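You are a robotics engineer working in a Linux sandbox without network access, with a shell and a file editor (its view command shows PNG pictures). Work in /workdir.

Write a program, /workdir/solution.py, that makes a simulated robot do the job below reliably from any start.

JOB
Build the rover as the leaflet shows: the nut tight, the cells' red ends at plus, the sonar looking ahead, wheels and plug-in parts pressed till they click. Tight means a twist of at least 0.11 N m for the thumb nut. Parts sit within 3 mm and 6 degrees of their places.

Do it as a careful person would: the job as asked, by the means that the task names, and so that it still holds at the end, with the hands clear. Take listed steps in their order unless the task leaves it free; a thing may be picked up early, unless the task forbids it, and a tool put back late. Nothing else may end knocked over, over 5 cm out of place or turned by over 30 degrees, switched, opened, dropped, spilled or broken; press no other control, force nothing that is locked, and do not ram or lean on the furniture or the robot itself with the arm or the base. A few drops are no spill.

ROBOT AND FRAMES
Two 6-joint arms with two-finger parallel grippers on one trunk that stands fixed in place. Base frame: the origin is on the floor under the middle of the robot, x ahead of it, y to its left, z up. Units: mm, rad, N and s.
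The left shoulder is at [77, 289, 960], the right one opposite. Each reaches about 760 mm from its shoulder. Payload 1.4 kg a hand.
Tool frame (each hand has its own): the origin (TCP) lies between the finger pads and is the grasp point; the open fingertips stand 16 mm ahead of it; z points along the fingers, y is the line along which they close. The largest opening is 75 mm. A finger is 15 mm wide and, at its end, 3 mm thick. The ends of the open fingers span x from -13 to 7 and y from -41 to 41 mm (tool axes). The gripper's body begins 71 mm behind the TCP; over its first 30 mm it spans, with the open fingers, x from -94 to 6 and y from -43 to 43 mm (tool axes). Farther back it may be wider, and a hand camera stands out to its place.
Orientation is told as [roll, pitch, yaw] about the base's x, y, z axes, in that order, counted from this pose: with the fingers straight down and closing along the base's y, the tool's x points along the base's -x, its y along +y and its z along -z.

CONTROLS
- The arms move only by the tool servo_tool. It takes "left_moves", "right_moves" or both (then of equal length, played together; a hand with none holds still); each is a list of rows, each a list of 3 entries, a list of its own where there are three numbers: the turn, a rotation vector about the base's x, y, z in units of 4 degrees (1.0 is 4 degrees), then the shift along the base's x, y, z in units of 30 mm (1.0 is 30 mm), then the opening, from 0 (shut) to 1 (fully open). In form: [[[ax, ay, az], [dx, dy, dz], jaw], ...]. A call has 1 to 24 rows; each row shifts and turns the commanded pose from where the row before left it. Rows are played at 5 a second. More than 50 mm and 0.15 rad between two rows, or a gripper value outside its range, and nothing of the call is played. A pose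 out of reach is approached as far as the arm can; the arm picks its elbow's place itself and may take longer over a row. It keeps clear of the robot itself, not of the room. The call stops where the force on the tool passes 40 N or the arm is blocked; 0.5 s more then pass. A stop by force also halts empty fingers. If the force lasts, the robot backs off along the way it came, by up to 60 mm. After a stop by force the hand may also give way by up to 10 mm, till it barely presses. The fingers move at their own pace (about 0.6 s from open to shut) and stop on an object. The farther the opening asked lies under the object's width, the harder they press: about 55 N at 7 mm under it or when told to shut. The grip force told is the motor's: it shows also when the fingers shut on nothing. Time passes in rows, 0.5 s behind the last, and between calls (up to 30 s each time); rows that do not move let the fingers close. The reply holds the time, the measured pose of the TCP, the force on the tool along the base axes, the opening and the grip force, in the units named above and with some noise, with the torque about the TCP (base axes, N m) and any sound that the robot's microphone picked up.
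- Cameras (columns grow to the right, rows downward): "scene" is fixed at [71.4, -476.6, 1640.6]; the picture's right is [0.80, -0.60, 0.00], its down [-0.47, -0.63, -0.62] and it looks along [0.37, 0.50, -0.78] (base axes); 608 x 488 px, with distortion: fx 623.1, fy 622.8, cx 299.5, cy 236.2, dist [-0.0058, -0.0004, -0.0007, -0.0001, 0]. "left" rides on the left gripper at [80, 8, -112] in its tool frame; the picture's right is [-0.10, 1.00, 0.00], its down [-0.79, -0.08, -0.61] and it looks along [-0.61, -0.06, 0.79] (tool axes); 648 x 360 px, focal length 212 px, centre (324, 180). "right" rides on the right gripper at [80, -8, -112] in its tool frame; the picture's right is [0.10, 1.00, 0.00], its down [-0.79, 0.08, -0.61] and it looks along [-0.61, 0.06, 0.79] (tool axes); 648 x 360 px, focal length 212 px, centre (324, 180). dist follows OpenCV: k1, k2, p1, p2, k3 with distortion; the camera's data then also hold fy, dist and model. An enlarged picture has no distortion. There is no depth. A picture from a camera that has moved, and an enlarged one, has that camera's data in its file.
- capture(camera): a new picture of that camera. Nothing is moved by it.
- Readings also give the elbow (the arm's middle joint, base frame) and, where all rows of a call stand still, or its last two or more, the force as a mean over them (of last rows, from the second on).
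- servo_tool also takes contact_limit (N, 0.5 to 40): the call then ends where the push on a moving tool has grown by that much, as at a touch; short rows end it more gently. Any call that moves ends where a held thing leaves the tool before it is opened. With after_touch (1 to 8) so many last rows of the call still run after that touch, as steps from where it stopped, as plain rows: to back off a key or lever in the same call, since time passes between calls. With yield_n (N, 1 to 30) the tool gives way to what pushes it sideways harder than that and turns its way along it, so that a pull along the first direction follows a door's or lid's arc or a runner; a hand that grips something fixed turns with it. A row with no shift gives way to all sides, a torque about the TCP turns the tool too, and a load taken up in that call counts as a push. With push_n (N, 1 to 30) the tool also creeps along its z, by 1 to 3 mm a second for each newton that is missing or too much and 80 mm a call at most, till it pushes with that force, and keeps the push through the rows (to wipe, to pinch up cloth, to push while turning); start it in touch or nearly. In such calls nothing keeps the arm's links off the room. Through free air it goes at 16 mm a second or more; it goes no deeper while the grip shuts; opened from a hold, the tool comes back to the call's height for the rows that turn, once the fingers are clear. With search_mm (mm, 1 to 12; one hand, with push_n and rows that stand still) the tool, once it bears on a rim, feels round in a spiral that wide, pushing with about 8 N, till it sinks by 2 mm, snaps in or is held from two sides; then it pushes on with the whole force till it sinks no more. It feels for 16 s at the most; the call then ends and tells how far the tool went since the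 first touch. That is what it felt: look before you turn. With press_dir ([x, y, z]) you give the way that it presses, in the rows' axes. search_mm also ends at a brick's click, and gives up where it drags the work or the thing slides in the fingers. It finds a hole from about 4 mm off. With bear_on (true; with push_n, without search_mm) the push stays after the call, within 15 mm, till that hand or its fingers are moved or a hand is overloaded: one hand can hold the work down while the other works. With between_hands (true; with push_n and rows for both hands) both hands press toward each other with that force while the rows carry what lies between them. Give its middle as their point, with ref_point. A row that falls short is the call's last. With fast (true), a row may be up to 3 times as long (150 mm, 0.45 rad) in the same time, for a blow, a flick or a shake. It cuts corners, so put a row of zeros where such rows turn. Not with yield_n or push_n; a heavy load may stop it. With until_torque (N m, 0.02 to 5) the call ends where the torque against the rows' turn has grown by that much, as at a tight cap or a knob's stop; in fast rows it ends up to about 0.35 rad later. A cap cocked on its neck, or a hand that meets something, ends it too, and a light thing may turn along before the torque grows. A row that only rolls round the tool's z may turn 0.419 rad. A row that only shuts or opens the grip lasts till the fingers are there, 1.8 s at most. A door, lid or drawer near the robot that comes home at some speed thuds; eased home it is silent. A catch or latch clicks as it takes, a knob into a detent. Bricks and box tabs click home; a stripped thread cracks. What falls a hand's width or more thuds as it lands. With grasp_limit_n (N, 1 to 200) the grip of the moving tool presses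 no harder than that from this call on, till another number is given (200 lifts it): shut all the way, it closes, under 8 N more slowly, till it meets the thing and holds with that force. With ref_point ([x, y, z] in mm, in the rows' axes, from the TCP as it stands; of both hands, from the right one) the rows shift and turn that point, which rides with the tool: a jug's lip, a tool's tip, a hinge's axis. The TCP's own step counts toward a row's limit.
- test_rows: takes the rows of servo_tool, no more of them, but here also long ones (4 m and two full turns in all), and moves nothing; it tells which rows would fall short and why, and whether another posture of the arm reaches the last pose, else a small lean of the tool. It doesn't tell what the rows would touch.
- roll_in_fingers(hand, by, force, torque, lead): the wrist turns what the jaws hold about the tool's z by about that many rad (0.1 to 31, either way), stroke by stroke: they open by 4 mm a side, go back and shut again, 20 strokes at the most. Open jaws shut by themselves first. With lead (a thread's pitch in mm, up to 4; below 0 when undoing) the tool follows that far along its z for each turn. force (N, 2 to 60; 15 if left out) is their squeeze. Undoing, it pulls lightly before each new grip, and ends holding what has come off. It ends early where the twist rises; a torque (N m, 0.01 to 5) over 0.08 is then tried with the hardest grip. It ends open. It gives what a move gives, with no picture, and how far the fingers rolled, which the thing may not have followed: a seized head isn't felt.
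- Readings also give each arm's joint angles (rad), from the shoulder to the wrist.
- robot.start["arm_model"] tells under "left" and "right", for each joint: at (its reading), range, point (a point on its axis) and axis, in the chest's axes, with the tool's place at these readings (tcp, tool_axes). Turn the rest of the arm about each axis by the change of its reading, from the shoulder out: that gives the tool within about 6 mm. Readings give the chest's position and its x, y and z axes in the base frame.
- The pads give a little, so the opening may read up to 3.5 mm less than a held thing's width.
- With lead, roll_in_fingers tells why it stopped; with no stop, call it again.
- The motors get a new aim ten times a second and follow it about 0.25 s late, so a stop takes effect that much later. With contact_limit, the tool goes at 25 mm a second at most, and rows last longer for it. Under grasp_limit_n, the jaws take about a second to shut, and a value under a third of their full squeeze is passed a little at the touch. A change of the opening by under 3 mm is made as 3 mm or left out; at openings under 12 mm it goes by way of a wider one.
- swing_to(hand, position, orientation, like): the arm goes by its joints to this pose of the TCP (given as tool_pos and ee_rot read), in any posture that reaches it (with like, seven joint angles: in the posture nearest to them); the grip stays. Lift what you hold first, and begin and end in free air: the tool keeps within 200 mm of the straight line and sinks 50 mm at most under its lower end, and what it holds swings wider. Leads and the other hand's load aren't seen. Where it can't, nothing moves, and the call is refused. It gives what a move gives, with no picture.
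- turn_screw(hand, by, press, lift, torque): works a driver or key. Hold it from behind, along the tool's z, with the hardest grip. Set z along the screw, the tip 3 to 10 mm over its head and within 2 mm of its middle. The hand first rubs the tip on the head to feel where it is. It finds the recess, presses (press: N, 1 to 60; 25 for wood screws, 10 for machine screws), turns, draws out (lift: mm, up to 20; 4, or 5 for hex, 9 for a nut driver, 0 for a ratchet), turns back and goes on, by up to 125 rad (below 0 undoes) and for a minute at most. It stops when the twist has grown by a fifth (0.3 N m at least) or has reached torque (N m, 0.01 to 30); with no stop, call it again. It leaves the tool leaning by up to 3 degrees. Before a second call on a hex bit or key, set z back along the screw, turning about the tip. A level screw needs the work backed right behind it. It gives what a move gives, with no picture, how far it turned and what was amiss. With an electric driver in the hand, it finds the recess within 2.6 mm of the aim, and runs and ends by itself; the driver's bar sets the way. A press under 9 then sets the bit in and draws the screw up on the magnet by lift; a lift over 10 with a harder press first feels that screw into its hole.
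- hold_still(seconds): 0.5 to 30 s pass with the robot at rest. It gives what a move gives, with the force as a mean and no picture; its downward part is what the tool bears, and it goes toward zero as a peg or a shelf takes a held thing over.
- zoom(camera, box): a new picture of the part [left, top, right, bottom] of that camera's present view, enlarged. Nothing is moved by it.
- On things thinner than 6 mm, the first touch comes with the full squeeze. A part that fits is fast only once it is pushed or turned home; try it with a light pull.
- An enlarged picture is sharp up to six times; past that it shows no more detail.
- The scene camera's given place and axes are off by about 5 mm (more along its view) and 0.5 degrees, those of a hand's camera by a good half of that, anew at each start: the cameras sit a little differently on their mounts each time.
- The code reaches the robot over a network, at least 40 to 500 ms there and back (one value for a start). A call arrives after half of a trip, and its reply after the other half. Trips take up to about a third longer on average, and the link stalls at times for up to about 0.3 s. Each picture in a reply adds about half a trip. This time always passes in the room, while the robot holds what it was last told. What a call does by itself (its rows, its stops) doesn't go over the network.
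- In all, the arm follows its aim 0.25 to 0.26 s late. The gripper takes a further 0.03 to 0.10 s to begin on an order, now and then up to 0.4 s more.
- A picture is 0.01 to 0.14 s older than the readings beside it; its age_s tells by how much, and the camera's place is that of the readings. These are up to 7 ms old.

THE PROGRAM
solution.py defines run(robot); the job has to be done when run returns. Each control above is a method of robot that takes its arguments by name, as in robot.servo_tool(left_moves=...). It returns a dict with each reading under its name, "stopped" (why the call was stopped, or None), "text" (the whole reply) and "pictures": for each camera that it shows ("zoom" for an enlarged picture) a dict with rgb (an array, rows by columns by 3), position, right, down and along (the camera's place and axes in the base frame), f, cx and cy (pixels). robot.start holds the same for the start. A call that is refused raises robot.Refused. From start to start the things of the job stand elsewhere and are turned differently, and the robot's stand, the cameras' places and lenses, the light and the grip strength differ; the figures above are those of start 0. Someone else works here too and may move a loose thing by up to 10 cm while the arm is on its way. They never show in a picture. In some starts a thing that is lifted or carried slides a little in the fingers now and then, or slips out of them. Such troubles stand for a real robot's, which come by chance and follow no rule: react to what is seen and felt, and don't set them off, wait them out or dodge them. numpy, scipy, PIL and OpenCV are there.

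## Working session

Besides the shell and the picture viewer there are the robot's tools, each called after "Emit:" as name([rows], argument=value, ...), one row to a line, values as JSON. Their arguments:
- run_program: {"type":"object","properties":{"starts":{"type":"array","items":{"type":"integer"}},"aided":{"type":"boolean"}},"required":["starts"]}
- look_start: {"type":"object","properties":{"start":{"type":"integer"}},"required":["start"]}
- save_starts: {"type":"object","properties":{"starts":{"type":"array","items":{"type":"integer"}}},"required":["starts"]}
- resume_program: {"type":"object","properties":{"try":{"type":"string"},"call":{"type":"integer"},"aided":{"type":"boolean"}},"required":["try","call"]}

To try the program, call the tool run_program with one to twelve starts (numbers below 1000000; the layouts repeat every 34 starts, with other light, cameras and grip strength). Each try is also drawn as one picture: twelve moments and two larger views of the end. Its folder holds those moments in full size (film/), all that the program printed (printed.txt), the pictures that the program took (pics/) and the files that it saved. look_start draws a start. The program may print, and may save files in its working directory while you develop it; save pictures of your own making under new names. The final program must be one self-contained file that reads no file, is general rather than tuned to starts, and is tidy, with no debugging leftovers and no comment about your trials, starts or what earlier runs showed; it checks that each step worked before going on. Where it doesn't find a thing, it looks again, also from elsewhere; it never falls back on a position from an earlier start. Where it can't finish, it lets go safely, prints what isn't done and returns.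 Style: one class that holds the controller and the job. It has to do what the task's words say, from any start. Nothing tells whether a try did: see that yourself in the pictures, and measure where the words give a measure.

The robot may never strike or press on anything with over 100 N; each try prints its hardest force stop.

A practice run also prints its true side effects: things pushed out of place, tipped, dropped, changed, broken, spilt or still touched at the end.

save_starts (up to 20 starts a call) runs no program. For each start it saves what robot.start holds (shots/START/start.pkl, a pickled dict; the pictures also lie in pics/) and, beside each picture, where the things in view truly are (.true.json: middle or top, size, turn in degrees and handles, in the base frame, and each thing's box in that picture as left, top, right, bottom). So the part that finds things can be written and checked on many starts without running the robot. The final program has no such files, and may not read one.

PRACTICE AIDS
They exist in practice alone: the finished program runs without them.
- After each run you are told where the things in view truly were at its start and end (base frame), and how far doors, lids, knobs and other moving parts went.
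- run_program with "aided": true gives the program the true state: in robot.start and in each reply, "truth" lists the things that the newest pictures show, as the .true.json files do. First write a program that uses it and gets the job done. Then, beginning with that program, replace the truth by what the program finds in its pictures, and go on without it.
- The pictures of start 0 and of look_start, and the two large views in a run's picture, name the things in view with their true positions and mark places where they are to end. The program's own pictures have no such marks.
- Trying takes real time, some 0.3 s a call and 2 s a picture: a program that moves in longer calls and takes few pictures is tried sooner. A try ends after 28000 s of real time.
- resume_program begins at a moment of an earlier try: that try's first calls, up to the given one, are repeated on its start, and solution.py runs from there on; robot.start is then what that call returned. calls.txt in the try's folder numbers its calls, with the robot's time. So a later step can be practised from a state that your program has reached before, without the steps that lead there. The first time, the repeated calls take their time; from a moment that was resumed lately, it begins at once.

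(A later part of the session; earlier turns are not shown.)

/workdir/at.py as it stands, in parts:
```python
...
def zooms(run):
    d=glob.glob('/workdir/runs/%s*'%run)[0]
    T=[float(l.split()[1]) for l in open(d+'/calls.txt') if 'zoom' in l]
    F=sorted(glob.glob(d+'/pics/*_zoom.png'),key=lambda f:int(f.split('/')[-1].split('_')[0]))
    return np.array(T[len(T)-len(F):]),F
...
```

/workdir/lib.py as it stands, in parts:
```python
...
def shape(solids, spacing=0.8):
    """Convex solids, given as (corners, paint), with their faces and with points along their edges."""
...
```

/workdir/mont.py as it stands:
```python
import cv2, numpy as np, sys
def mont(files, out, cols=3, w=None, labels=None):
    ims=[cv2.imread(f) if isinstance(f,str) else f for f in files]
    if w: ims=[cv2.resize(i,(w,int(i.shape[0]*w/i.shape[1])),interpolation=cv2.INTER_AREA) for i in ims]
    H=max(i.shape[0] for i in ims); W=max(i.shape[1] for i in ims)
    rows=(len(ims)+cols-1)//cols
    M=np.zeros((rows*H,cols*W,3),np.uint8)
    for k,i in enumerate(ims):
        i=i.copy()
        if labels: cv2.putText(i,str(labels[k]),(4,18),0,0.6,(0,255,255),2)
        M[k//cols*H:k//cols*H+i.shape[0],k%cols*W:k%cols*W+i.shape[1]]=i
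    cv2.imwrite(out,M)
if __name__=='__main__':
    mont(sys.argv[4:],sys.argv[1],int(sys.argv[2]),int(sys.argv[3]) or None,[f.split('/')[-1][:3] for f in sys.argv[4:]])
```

View /workdir/tmp/m.png

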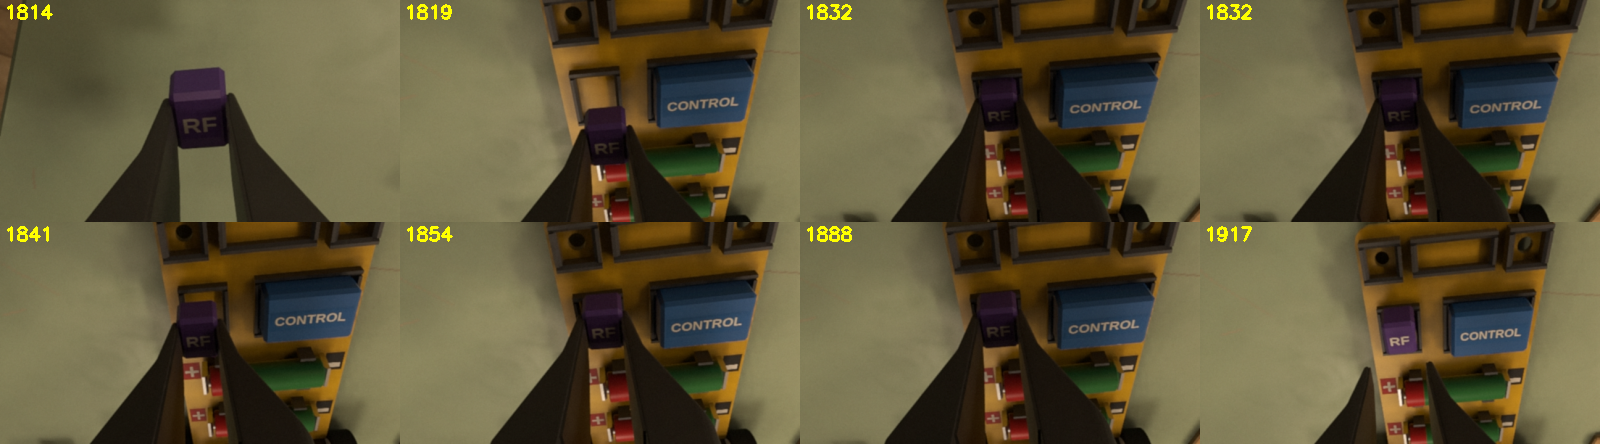

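```bash
cd /workdir; ls runs/059_start0/v19* runs/059_start0/v18*| head -30 | tr '\n' ' '; python3 mont.py tmp/m.png 3 640 runs/059_start0/v1805_part.jpg runs/059_start0/v1916_inspect.jpg runs/059_start0/v1921_inspect.jpg runs/059_start0/v1824_load.jpg runs/059_start0/v1853_load.jpg runs/059_start0/v1949_inspect.jpg; cat src/d_vision.py
```

```text
runs/059_start0/v1805_part.jpg runs/059_start0/v1818_load.jpg runs/059_start0/v181_ends.pkl runs/059_start0/v181_ends.png runs/059_start0/v1821_load.jpg runs/059_start0/v1824_load.jpg runs/059_start0/v1846_load.jpg runs/059_start0/v1853_load.jpg runs/059_start0/v1859_load.jpg runs/059_start0/v1863_load.jpg runs/059_start0/v1878_load.jpg runs/059_start0/v188_ends.pkl runs/059_start0/v188_ends.png runs/059_start0/v1916_inspect.jpg runs/059_start0/v1921_inspect.jpg runs/059_start0/v1949_inspect.jpg runs/059_start0/v1961_part.jpg runs/059_start0/v1970_part.jpg runs/059_start0/v1976_part.jpg runs/059_start0/v198_ends.pkl runs/059_start0/v198_ends.png 
# ---------------------------------------------------------------- pictures


def picture(data):
    axes = square(np.array([data["right"], data["down"], data["along"]]).T)
    return SimpleNamespace(rgb=data["rgb"].astype(np.float32), f=data["f"], middle=np.array([data["cx"], data["cy"]]),
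                           size=np.array(data["rgb"].shape[1::-1]), pose=frame(data["position"], axes))


def pixels(pic, points):
    """Where points, given in the camera's axes, lie in the picture."""
    return pic.middle + pic.f * points[..., :2] / np.maximum(points[..., 2:], 1.0)


def rays_at(pic, uv):
    flat = (np.asarray(uv, float) - pic.middle) / pic.f
    return unit(np.concatenate([flat, np.ones_like(flat[..., :1])], axis=-1))


def colours_at(image, uv):
    at = (uv - 0.5).astype(np.float32)
    return cv2.remap(image, at[..., 0], at[..., 1], cv2.INTER_LINEAR, borderMode=cv2.BORDER_REPLICATE)


def within(pic, uv, margin):
    return np.all((uv > margin) & (uv < pic.size - margin), axis=-1)


def edges_seen(pic, body, pose, others=(), most=700):
    """Points on the edges that the camera sees, with the paints on both sides. Poses are in the camera's axes."""
    points = carry(pose, body.points)
    rays = unit(points)
    left, right = body.left @ pose[:3, :3].T, body.right @ pose[:3, :3].T
    facing = np.c_[np.sum(left * rays, axis=1), np.sum(right * rays, axis=1)] < 0
    crease = facing.all(axis=1) & (np.sum(left * right, axis=1) < 0.85)
    keep = np.flatnonzero(((facing[:, 0] != facing[:, 1]) | crease) & (points[:, 2] > 20)
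                          & within(pic, pixels(pic, points), 4))
    keep = keep[np.linspace(0, len(keep) - 1, min(len(keep), 3 * most)).astype(int)]
    points, rays, tangents = points[keep], rays[keep], body.tangents[keep] @ pose[:3, :3].T
    across = unit(np.cross(tangents, rays))
    across *= np.sign(np.sum(across * (left + right)[keep], axis=1))[:, None]
    distance = np.linalg.norm(points, axis=1)
    aside = across * np.maximum(0.3, 1.2 * distance / pic.f)[:, None]
    depth, paint = cast([(body, pose), *others], np.zeros(3),
                        unit(np.vstack([points + 0.02 * across, points - aside, points + aside])))
    depth, (_, inner, outer) = depth.reshape(3, -1), paint.reshape(3, -1)
    crease = crease[keep]
    good = (depth[0] > distance - 0.5) & (inner == body.paint[keep]) & (depth[1] > distance - 3)
    good &= (inner != PAINT["unsure"]) & (outer != PAINT["unsure"]) & (depth[2] > distance - 3)
    plain = np.abs(PALETTE[inner] - PALETTE[outer]).max(axis=1) < 30
    good &= ~plain | (inner == PAINT["steel"]) | (crease & (inner != PAINT["rim"]))
    good = np.flatnonzero(good)
    good = good[np.linspace(0, len(good) - 1, min(len(good), most)).astype(int)]
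    uv = pixels(pic, points[good])
    along = unit(pixels(pic, points[good] + 0.1 * tangents[good]) - uv)
    normals = along[:, ::-1] * (1, -1)
    normals *= np.sign(np.sum(normals * (pixels(pic, points[good] + 0.1 * across[good]) - uv), axis=1))[:, None]
    metal = (inner == PAINT["steel"]) | (inner == PAINT["gold"])
    loose = plain | (inner == PAINT["steel"]) | (outer == PAINT["steel"]) | ((inner == PAINT["cream"]) & (outer == PAINT["table"]))
    return SimpleNamespace(points=body.points[keep][good], normals=normals, inner=inner[good], outer=outer[good],
                           loose=loose[good], crease=(crease & plain & ~metal)[good])


TONES = np.array([[0.25, 0.25, 0.25], [1.0, -1.0, 0.0], [0.45, 0.45, -0.9]])


def edge_strengths(pic, edges, uv, reach):
    """How much the picture, at whole pixel steps across each edge, changes as that edge's paints would have it."""
    steps = np.arange(-reach - 3, reach + 4)
    along = edges.normals[:, ::-1] * (1, -1)
    line = uv[:, None] + steps[None, :, None] * edges.normals[:, None]
    profile = sum(colours_at(pic.rgb, line + k * along[:, None]) for k in (-2, -1, 0, 1, 2)) / 5
    rise = (profile[:, 4:] + profile[:, 3:-1] - profile[:, 1:-3] - profile[:, :-4]) / 2
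    level = (profile[:, 4:] + profile[:, :-4]).mean(axis=2) / 2 + 25
    change = rise @ TONES.T
    wanted = unit((PALETTE[edges.outer] - PALETTE[edges.inner]) @ TONES.T)
    size = np.linalg.norm(change, axis=2)
    agree = np.einsum("ijk,ik->ij", change, wanted)
    raw = np.where(edges.loose[:, None], size, np.maximum(agree, 0) ** 2 / (size + 1e-6))
    return raw, raw / level


def edge_offsets(pic, edges, uv, reach):
    """How many pixels outward each edge is found, and how sure that is."""
    raw, strength = edge_strengths(pic, edges, uv, reach)
    steps = np.arange(-reach, reach + 1)
    peak = (raw[:, 1:-1] >= raw[:, :-2]) & (raw[:, 1:-1] > raw[:, 2:])
    sure = 1 - np.exp(-(strength[:, 1:-1] / 0.15) ** 2)
    merit = peak * np.sqrt(strength[:, 1:-1]) * sure * np.exp(-0.7 * (steps / reach) ** 2)
    best, rows = merit.argmax(axis=1), np.arange(len(uv))
    before, top, after = (raw[rows, best + k] for k in range(3))
    fine = np.clip(0.5 * (after - before) / (2 * top - before - after + 1e-6), -0.5, 0.5)
    return steps[best] + fine, (peak * sure)[rows, best]


def slopes(pic, edges, pose):
    """Pixels that each edge moves outward for each component of a nudge of the pose."""
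    points = carry(pose, edges.points)
    pull = np.c_[edges.normals, -np.sum(edges.normals * points[:, :2], axis=1) / points[:, 2]] * pic.f / points[:, 2:]
    return np.c_[pull, np.cross(points - pose[:3, 3], pull)]


def spread(mm, degrees, axes=np.eye(3)):
    """The weight of a guess that is good to so many mm along, and degrees about, the given axes."""
    both = np.kron(np.eye(2), axes)
    return both @ np.diag(np.r_[np.broadcast_to(mm, 3), np.radians(np.broadcast_to(degrees, 3))] ** -2.0) @ both.T


def fit(pic, body, pose, others=(), guess=None, weight=spread(20, 10), reaches=(3, 2, 1.2, 0.7, 0.5, 0.4)):
    """Lay a shape's edges on those of the picture, seeking them within the reaches (mm) in turn.

    The outline may show a little swollen or shrunk, so a small thing's size tells little of how far away it is.
    """
    guess, prior = pose if guess is None else guess, block_diag(weight, 0.15 ** -2)
    result = SimpleNamespace(pose=pose, score=0.0, count=0, weight=weight, metal=0.0, swell=0.0)
    for reach_mm in reaches:
        edges = edges_seen(pic, body, pose, others)
        if len(edges.points) < 12:
            return result
        scale = pic.f / np.median(carry(pose, edges.points)[:, 2])
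        reach, outline = max(2, round(reach_mm * scale)), ~edges.crease
        uv = pixels(pic, carry(pose, edges.points))
        offsets, sure = edge_offsets(pic, edges, uv, reach)
        sure = sure * np.where(outline, 1, 0.4 * (reach_mm < 1))
        rows, step, back = np.c_[slopes(pic, edges, pose), scale * outline], np.zeros(7), np.r_[gap(pose, guess), 0]
        for width in (reach, reach / 2, reach / 3, max(0.6, reach / 5)):
            weights = sure / (1 + ((offsets - rows @ step) / width) ** 2) ** 2
            trust = min(1, 60 / len(rows)) / max(0.5, reach / 5) ** 2
            normal = trust * (rows.T * weights) @ rows
            step = np.linalg.solve(normal + prior, trust * rows.T @ (weights * offsets) + prior @ back)
        pose = nudged(pose, step[:6])
    matched = sure * np.exp(-0.5 * ((offsets - rows @ step) / max(1.0, 0.2 * scale)) ** 2)
    weight = normal[:6, :6] - np.outer(normal[6, :6], normal[6, :6]) / (normal + prior)[6, 6]
    return SimpleNamespace(pose=pose, score=matched[outline].sum() / (outline.sum() + 5), count=len(rows), weight=weight,
                           metal=np.sum((matched - 0.4)[edges.inner == PAINT["steel"]]), swell=step[6])


def slide(pic, body, pose, others=(), reach_mm=15, blur_mm=0.7):
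    """Shift a shape across the line of sight to where its outline meets the most edges; gives the pose and a mark."""
    edges = edges_seen(pic, body, pose, others, most=160)
    use = ~edges.crease
    if use.sum() < 10:
        return pose, 0.0
    points = carry(pose, edges.points[use])
    scale = pic.f / np.median(points[:, 2])
    shrink = max(1, round(blur_mm * scale))
    cache = pic.__dict__.setdefault("slopes", {})
    if shrink not in cache:
        small = cv2.GaussianBlur(pic.rgb, (0, 0), 0.8 * shrink)[shrink // 2::shrink, shrink // 2::shrink]
        level = small.mean(axis=2, keepdims=True) + 25
        cache[shrink] = [cv2.Sobel(small, -1, *way) / 4 @ TONES.T.astype(np.float32) / level for way in ((1, 0), (0, 1))]
    by_x, by_y = cache[shrink]
    n = max(1, round(reach_mm * scale / shrink))
    by_x, by_y = (np.pad(g, ((n, n + 1), (n, n + 1), (0, 0))) for g in (by_x, by_y))
    wanted = unit((PALETTE[edges.outer] - PALETTE[edges.inner]) @ TONES.T).astype(np.float32)
    total = np.zeros((2 * n + 1, 2 * n + 1), np.float32)
    cells = (pixels(pic, points) / shrink).astype(int)
    for (u, v), (nx, ny), tone, loose in zip(cells, edges.normals[use], wanted[use], edges.loose[use]):
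        window = np.s_[v:v + 2 * n + 1, u:u + 2 * n + 1]
        change = float(nx) * by_x[window] + float(ny) * by_y[window]
        size = np.sqrt(np.einsum("ijk,ijk->ij", change, change))
        value = 0.7 * size if loose else np.maximum(change @ tone, 0) ** 2 / (size + 1e-6)
        total += value / (value + 0.15)
    v, u = np.unravel_index(total.argmax(), total.shape)
    middle = points.mean(axis=0)
    ray = rays_at(pic, pixels(pic, middle) + (np.array([u, v]) - n) * shrink)
    swing = Rotation.from_rotvec(np.cross(unit(middle), ray)).as_matrix()
    return frame(axes=swing) @ pose, total.max() / (len(cells) + 5)
```

View /workdir/tmp/m.png

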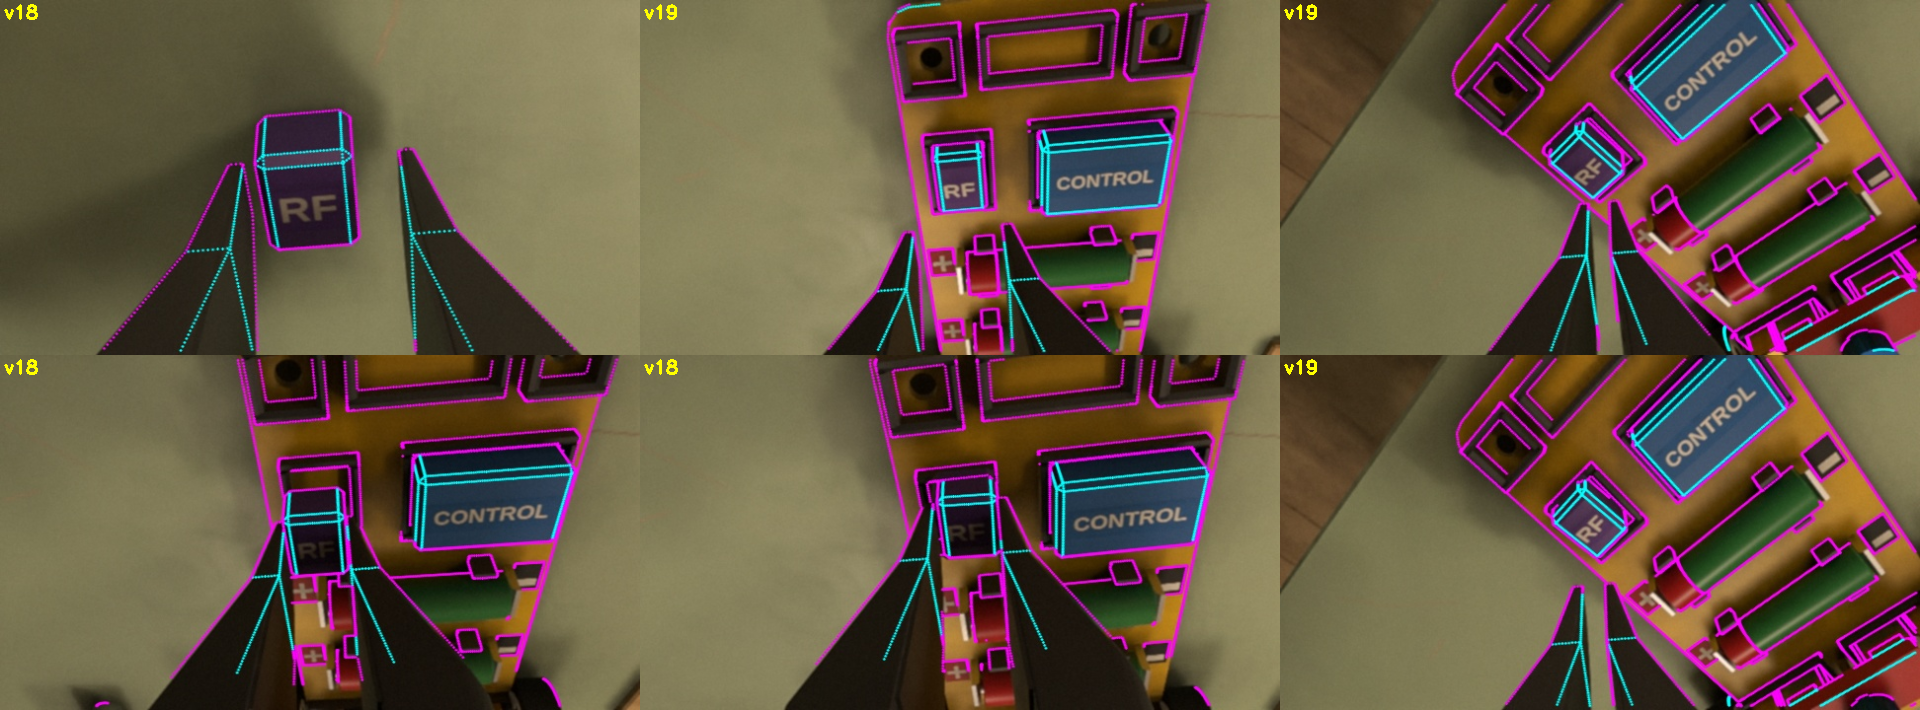

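```bash
cd /workdir; ls runs/055_start0 | grep -v "^v\|^ck" ; grep -rh -o "radio module middle [^;]*" runs/055_start0/*.txt runs/042_start26/*.txt 2>/dev/null | head; awk '/mount the radio/{p=1} /mount the line/{p=0} p' runs/055_start0/log.txt | grep -v " trim " | sed 's/  */ /g' | cut -c1-100 | grep -v " load " | head -50; awk '$1>=2205 && $1<=2240' runs/059_start0/log.txt | grep -v " trim \| load " | cut -c1-80; ls runs/059_start0/film
```

```text
calls.txt
film
film.png
log.txt
map.png
pics
printed.txt
solution.py
CK 1141 1989 mount the radio
1988.7 plan radio right SEAT [0. 0.] 18.0
1993.5 part radio 0.86 396 [-0.2 -1.2 0. 0. -0. -0.3] sw -0.02
1999.8 part radio 0.81 396 [-0.4 -0.1 0.1 -0.1 -0.1 0.1] sw -0.06
2002.6 grip 18.0 17.3 [ 0.1 0. -0.2 0. 0.1 0. ]
2011.8 miss [-0.8 0.8 19.5 -0.1 0.4 0.1]
2014.6 miss [ 2.3 -0.1 3.6 0.2 -0.4 -0.2]
2017.6 miss [ 3.5 -1.6 -2.6 -0.6 -1.1 -0.8]
2020.7 miss [ 1. -2. -2.1 -0.7 0.2 0.2]
2023.6 miss [-0.6 0.2 -0.2 -0. 0.3 0.1]
2028.0 heard snap
2028.0 miss [ 0. -0.4 -4.6 -1. -0.9 -0.1]
2028.0 force [-0.2 -2.5 4.7] [428.36 93.8 ]
2034.2 bear 16 [15]
2035.9 bear 19 [20]
2037.5 bear 22 [21]
2039.3 bear 25 [23]
2041.0 bear 28 [26]
2042.6 bear 31 [28]
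2044.3 bear 34 [31]
2045.8 halted stopped in row 3 (right hand): the arm was blocked; the commanded pose is now the meas
2050.2 recover
CK 1183 2059 press the radio home
2071.3 inspect radio 0.76 342 [-0.1 -0.1 -0. -0. -0.2 0.5] loose [-0. -0. -0.2] sw -0.01 d 187
2080.5 bear 16 [13]
2082.2 bear 19 [18]
2083.8 bear 22 [20]
2085.5 bear 25 [23]
2087.2 bear 28 [25]
2088.8 bear 31 [28]
2090.5 bear 34 [30]
2092.2 bear 37 [31]
2093.9 bear 40 [34]
2095.6 bear 43 [37]
2099.9 inspect radio 0.77 372 [-0.1 -0.1 0.1 0.5 -0.5 0.8] loose [-0. -0. -0.1] sw -0.03 d 201
2207.4 miss [-0.1  0.3 -7.3 -1.7  1.1 -0.5]
2207.4 force [-0.5 -0.1  4.7] [429.03  95.79]
2213.3 bear 13  [9]
2214.9 bear 16  [12]
2216.6 bear 19  [15]
2218.2 bear 22  [18]
2219.9 bear 25  [22]
2221.5 bear 28  [23]
2223.2 bear 31  [26]
2224.9 bear 34  [29]
2226.6 bear 37  [31]
2228.2 bear 40  [33]
2229.8 bear 43  [35]
2235.9 heard snap
2238.0 inspect line sensor 0.83 277 [-0.1 -0.1  0.3 -0.3  0.5 -0.6] loose [-0.1 
00_1400s.png
01_1476s.png
02_1639s.png
03_1726s.png
04_1818s.png
05_1914s.png
06_2126s.png
07_2238s.png
08_2357s.png
09_2482s.png
10_2751s.png
11_2829s.png
```

```bash
cd /workdir; cat at.py; cat > /tmp/c.py <<'E'
import cv2,glob,re,numpy as np,os
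calls=[l.split() for l in open('runs/059_start0/calls.txt')]
fs=sorted(glob.glob('runs/059_start0/pics/*zoom*.png')); print(len(fs),fs[:2])
E
python3 /tmp/c.py
```

```text
"""python3 at.py RUN cols width clock... : montage of the zooms taken nearest to these clocks -> tmp/m.png"""
import sys,glob,re,numpy as np
from mont import mont
def zooms(run):
    d=glob.glob('/workdir/runs/%s*'%run)[0]
    T=[float(l.split()[1]) for l in open(d+'/calls.txt') if 'zoom' in l]
    F=sorted(glob.glob(d+'/pics/*_zoom.png'),key=lambda f:int(f.split('/')[-1].split('_')[0]))
    return np.array(T[len(T)-len(F):]),F
if __name__=='__main__':
    T,F=zooms(sys.argv[1]); k=[np.abs(T-float(c)-0.3).argmin() for c in sys.argv[4:]]
    mont([F[i] for i in k],'/workdir/tmp/m.png',int(sys.argv[2]),int(sys.argv[3]),['%.0f'%T[i] for i in k])
186 ['runs/059_start0/pics/1002_zoom.png', 'runs/059_start0/pics/1005_zoom.png']
```

```bash
cd /workdir; cat > crop.py <<'E'
"""crop.py out size gamma run:clock:u:v ... : brightened crops of zooms"""
import sys,cv2,numpy as np
from at import zooms
out=[];S=int(sys.argv[1]);g=float(sys.argv[2])
for a in sys.argv[3:]:
    run,c,u,v=a.split(':'); T,F=zooms(run); im=cv2.imread(F[np.abs(T-float(c)-.3).argmin()]); k=im.shape[1]/640; u,v,s=int(float(u)*k),int(float(v)*k),int(S*k/2)
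    im=cv2.resize(cv2.getRectSubPix(im,(2*s,2*s),(u,v)),(400,400),interpolation=cv2.INTER_CUBIC); im=(255*(im/255.)**g).astype(np.uint8); cv2.putText(im,run+':'+c,(4,16),0,.55,(0,255,255),2); out.append(im)
while len(out)%4: out.append(out[0]*0)
cv2.imwrite('tmp/m.png',np.vstack([np.hstack(out[i:i+4]) for i in range(0,len(out),4)]))
E
python3 crop.py 130 0.55 059:1831:320:165 059:1888:320:165 059:1916:320:170 059:1921:310:160 055:2028:320:165 055:2071:320:170 055:2100:320:170 059:1949:310:160
```

```text
(no output)
```

View /workdir/tmp/m.png

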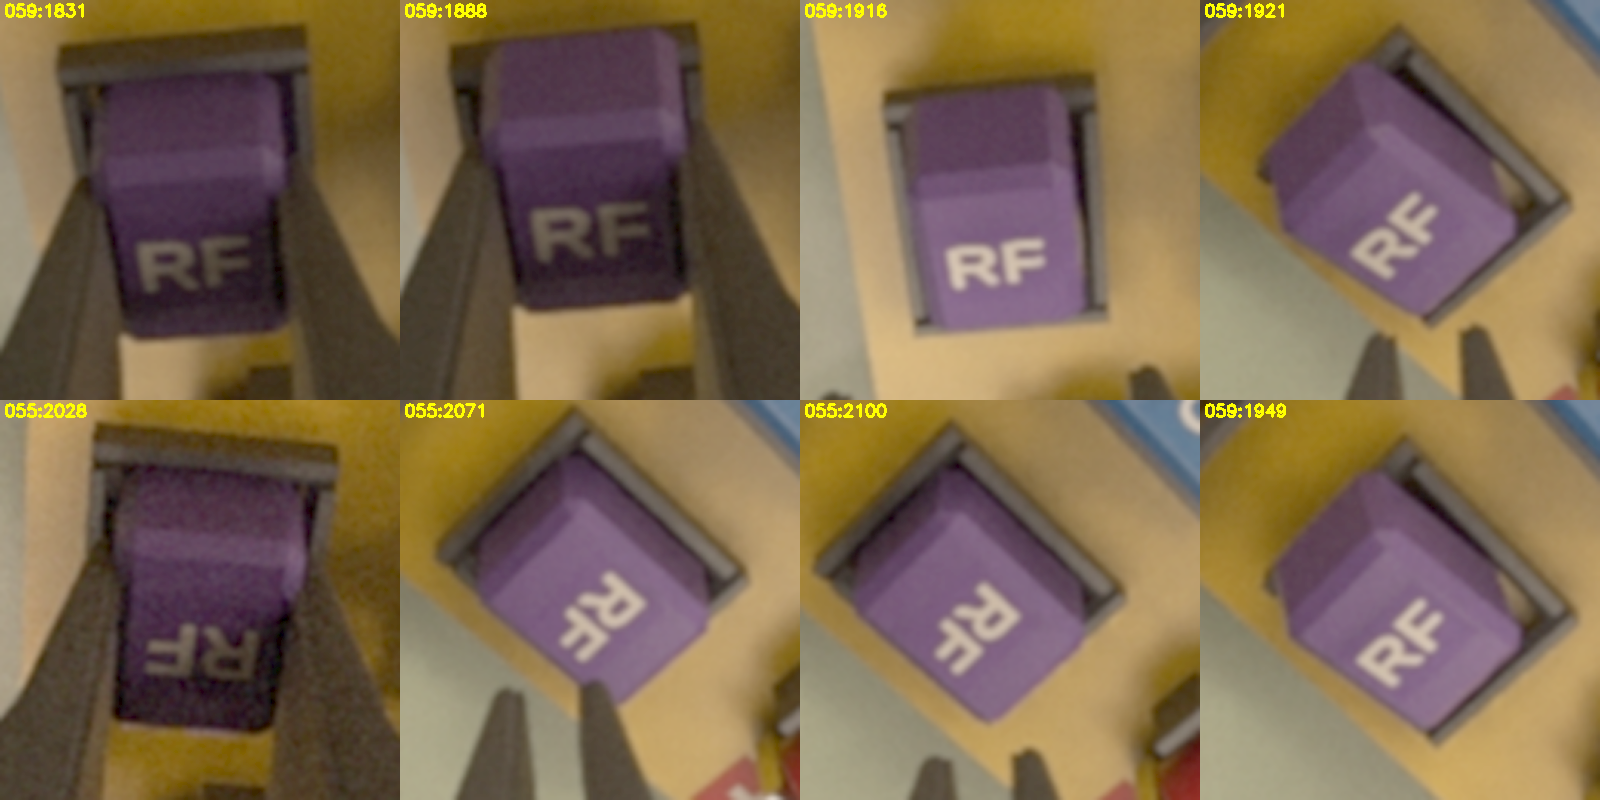

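```bash
cd /workdir; R=runs/059_start0; ls $R/v24[12]* | tr '\n' ' '; python3 mont.py tmp/m.png 3 600 $R/v2599_part.jpg $R/v2651_part.jpg $R/v2664_part.jpg $R/v2694_part.jpg $R/v2336_part.jpg $R/v2424_load.jpg
```

```text
runs/059_start0/v2411_load.jpg runs/059_start0/v2414_load.jpg runs/059_start0/v2417_load.jpg runs/059_start0/v2424_load.jpg 
```

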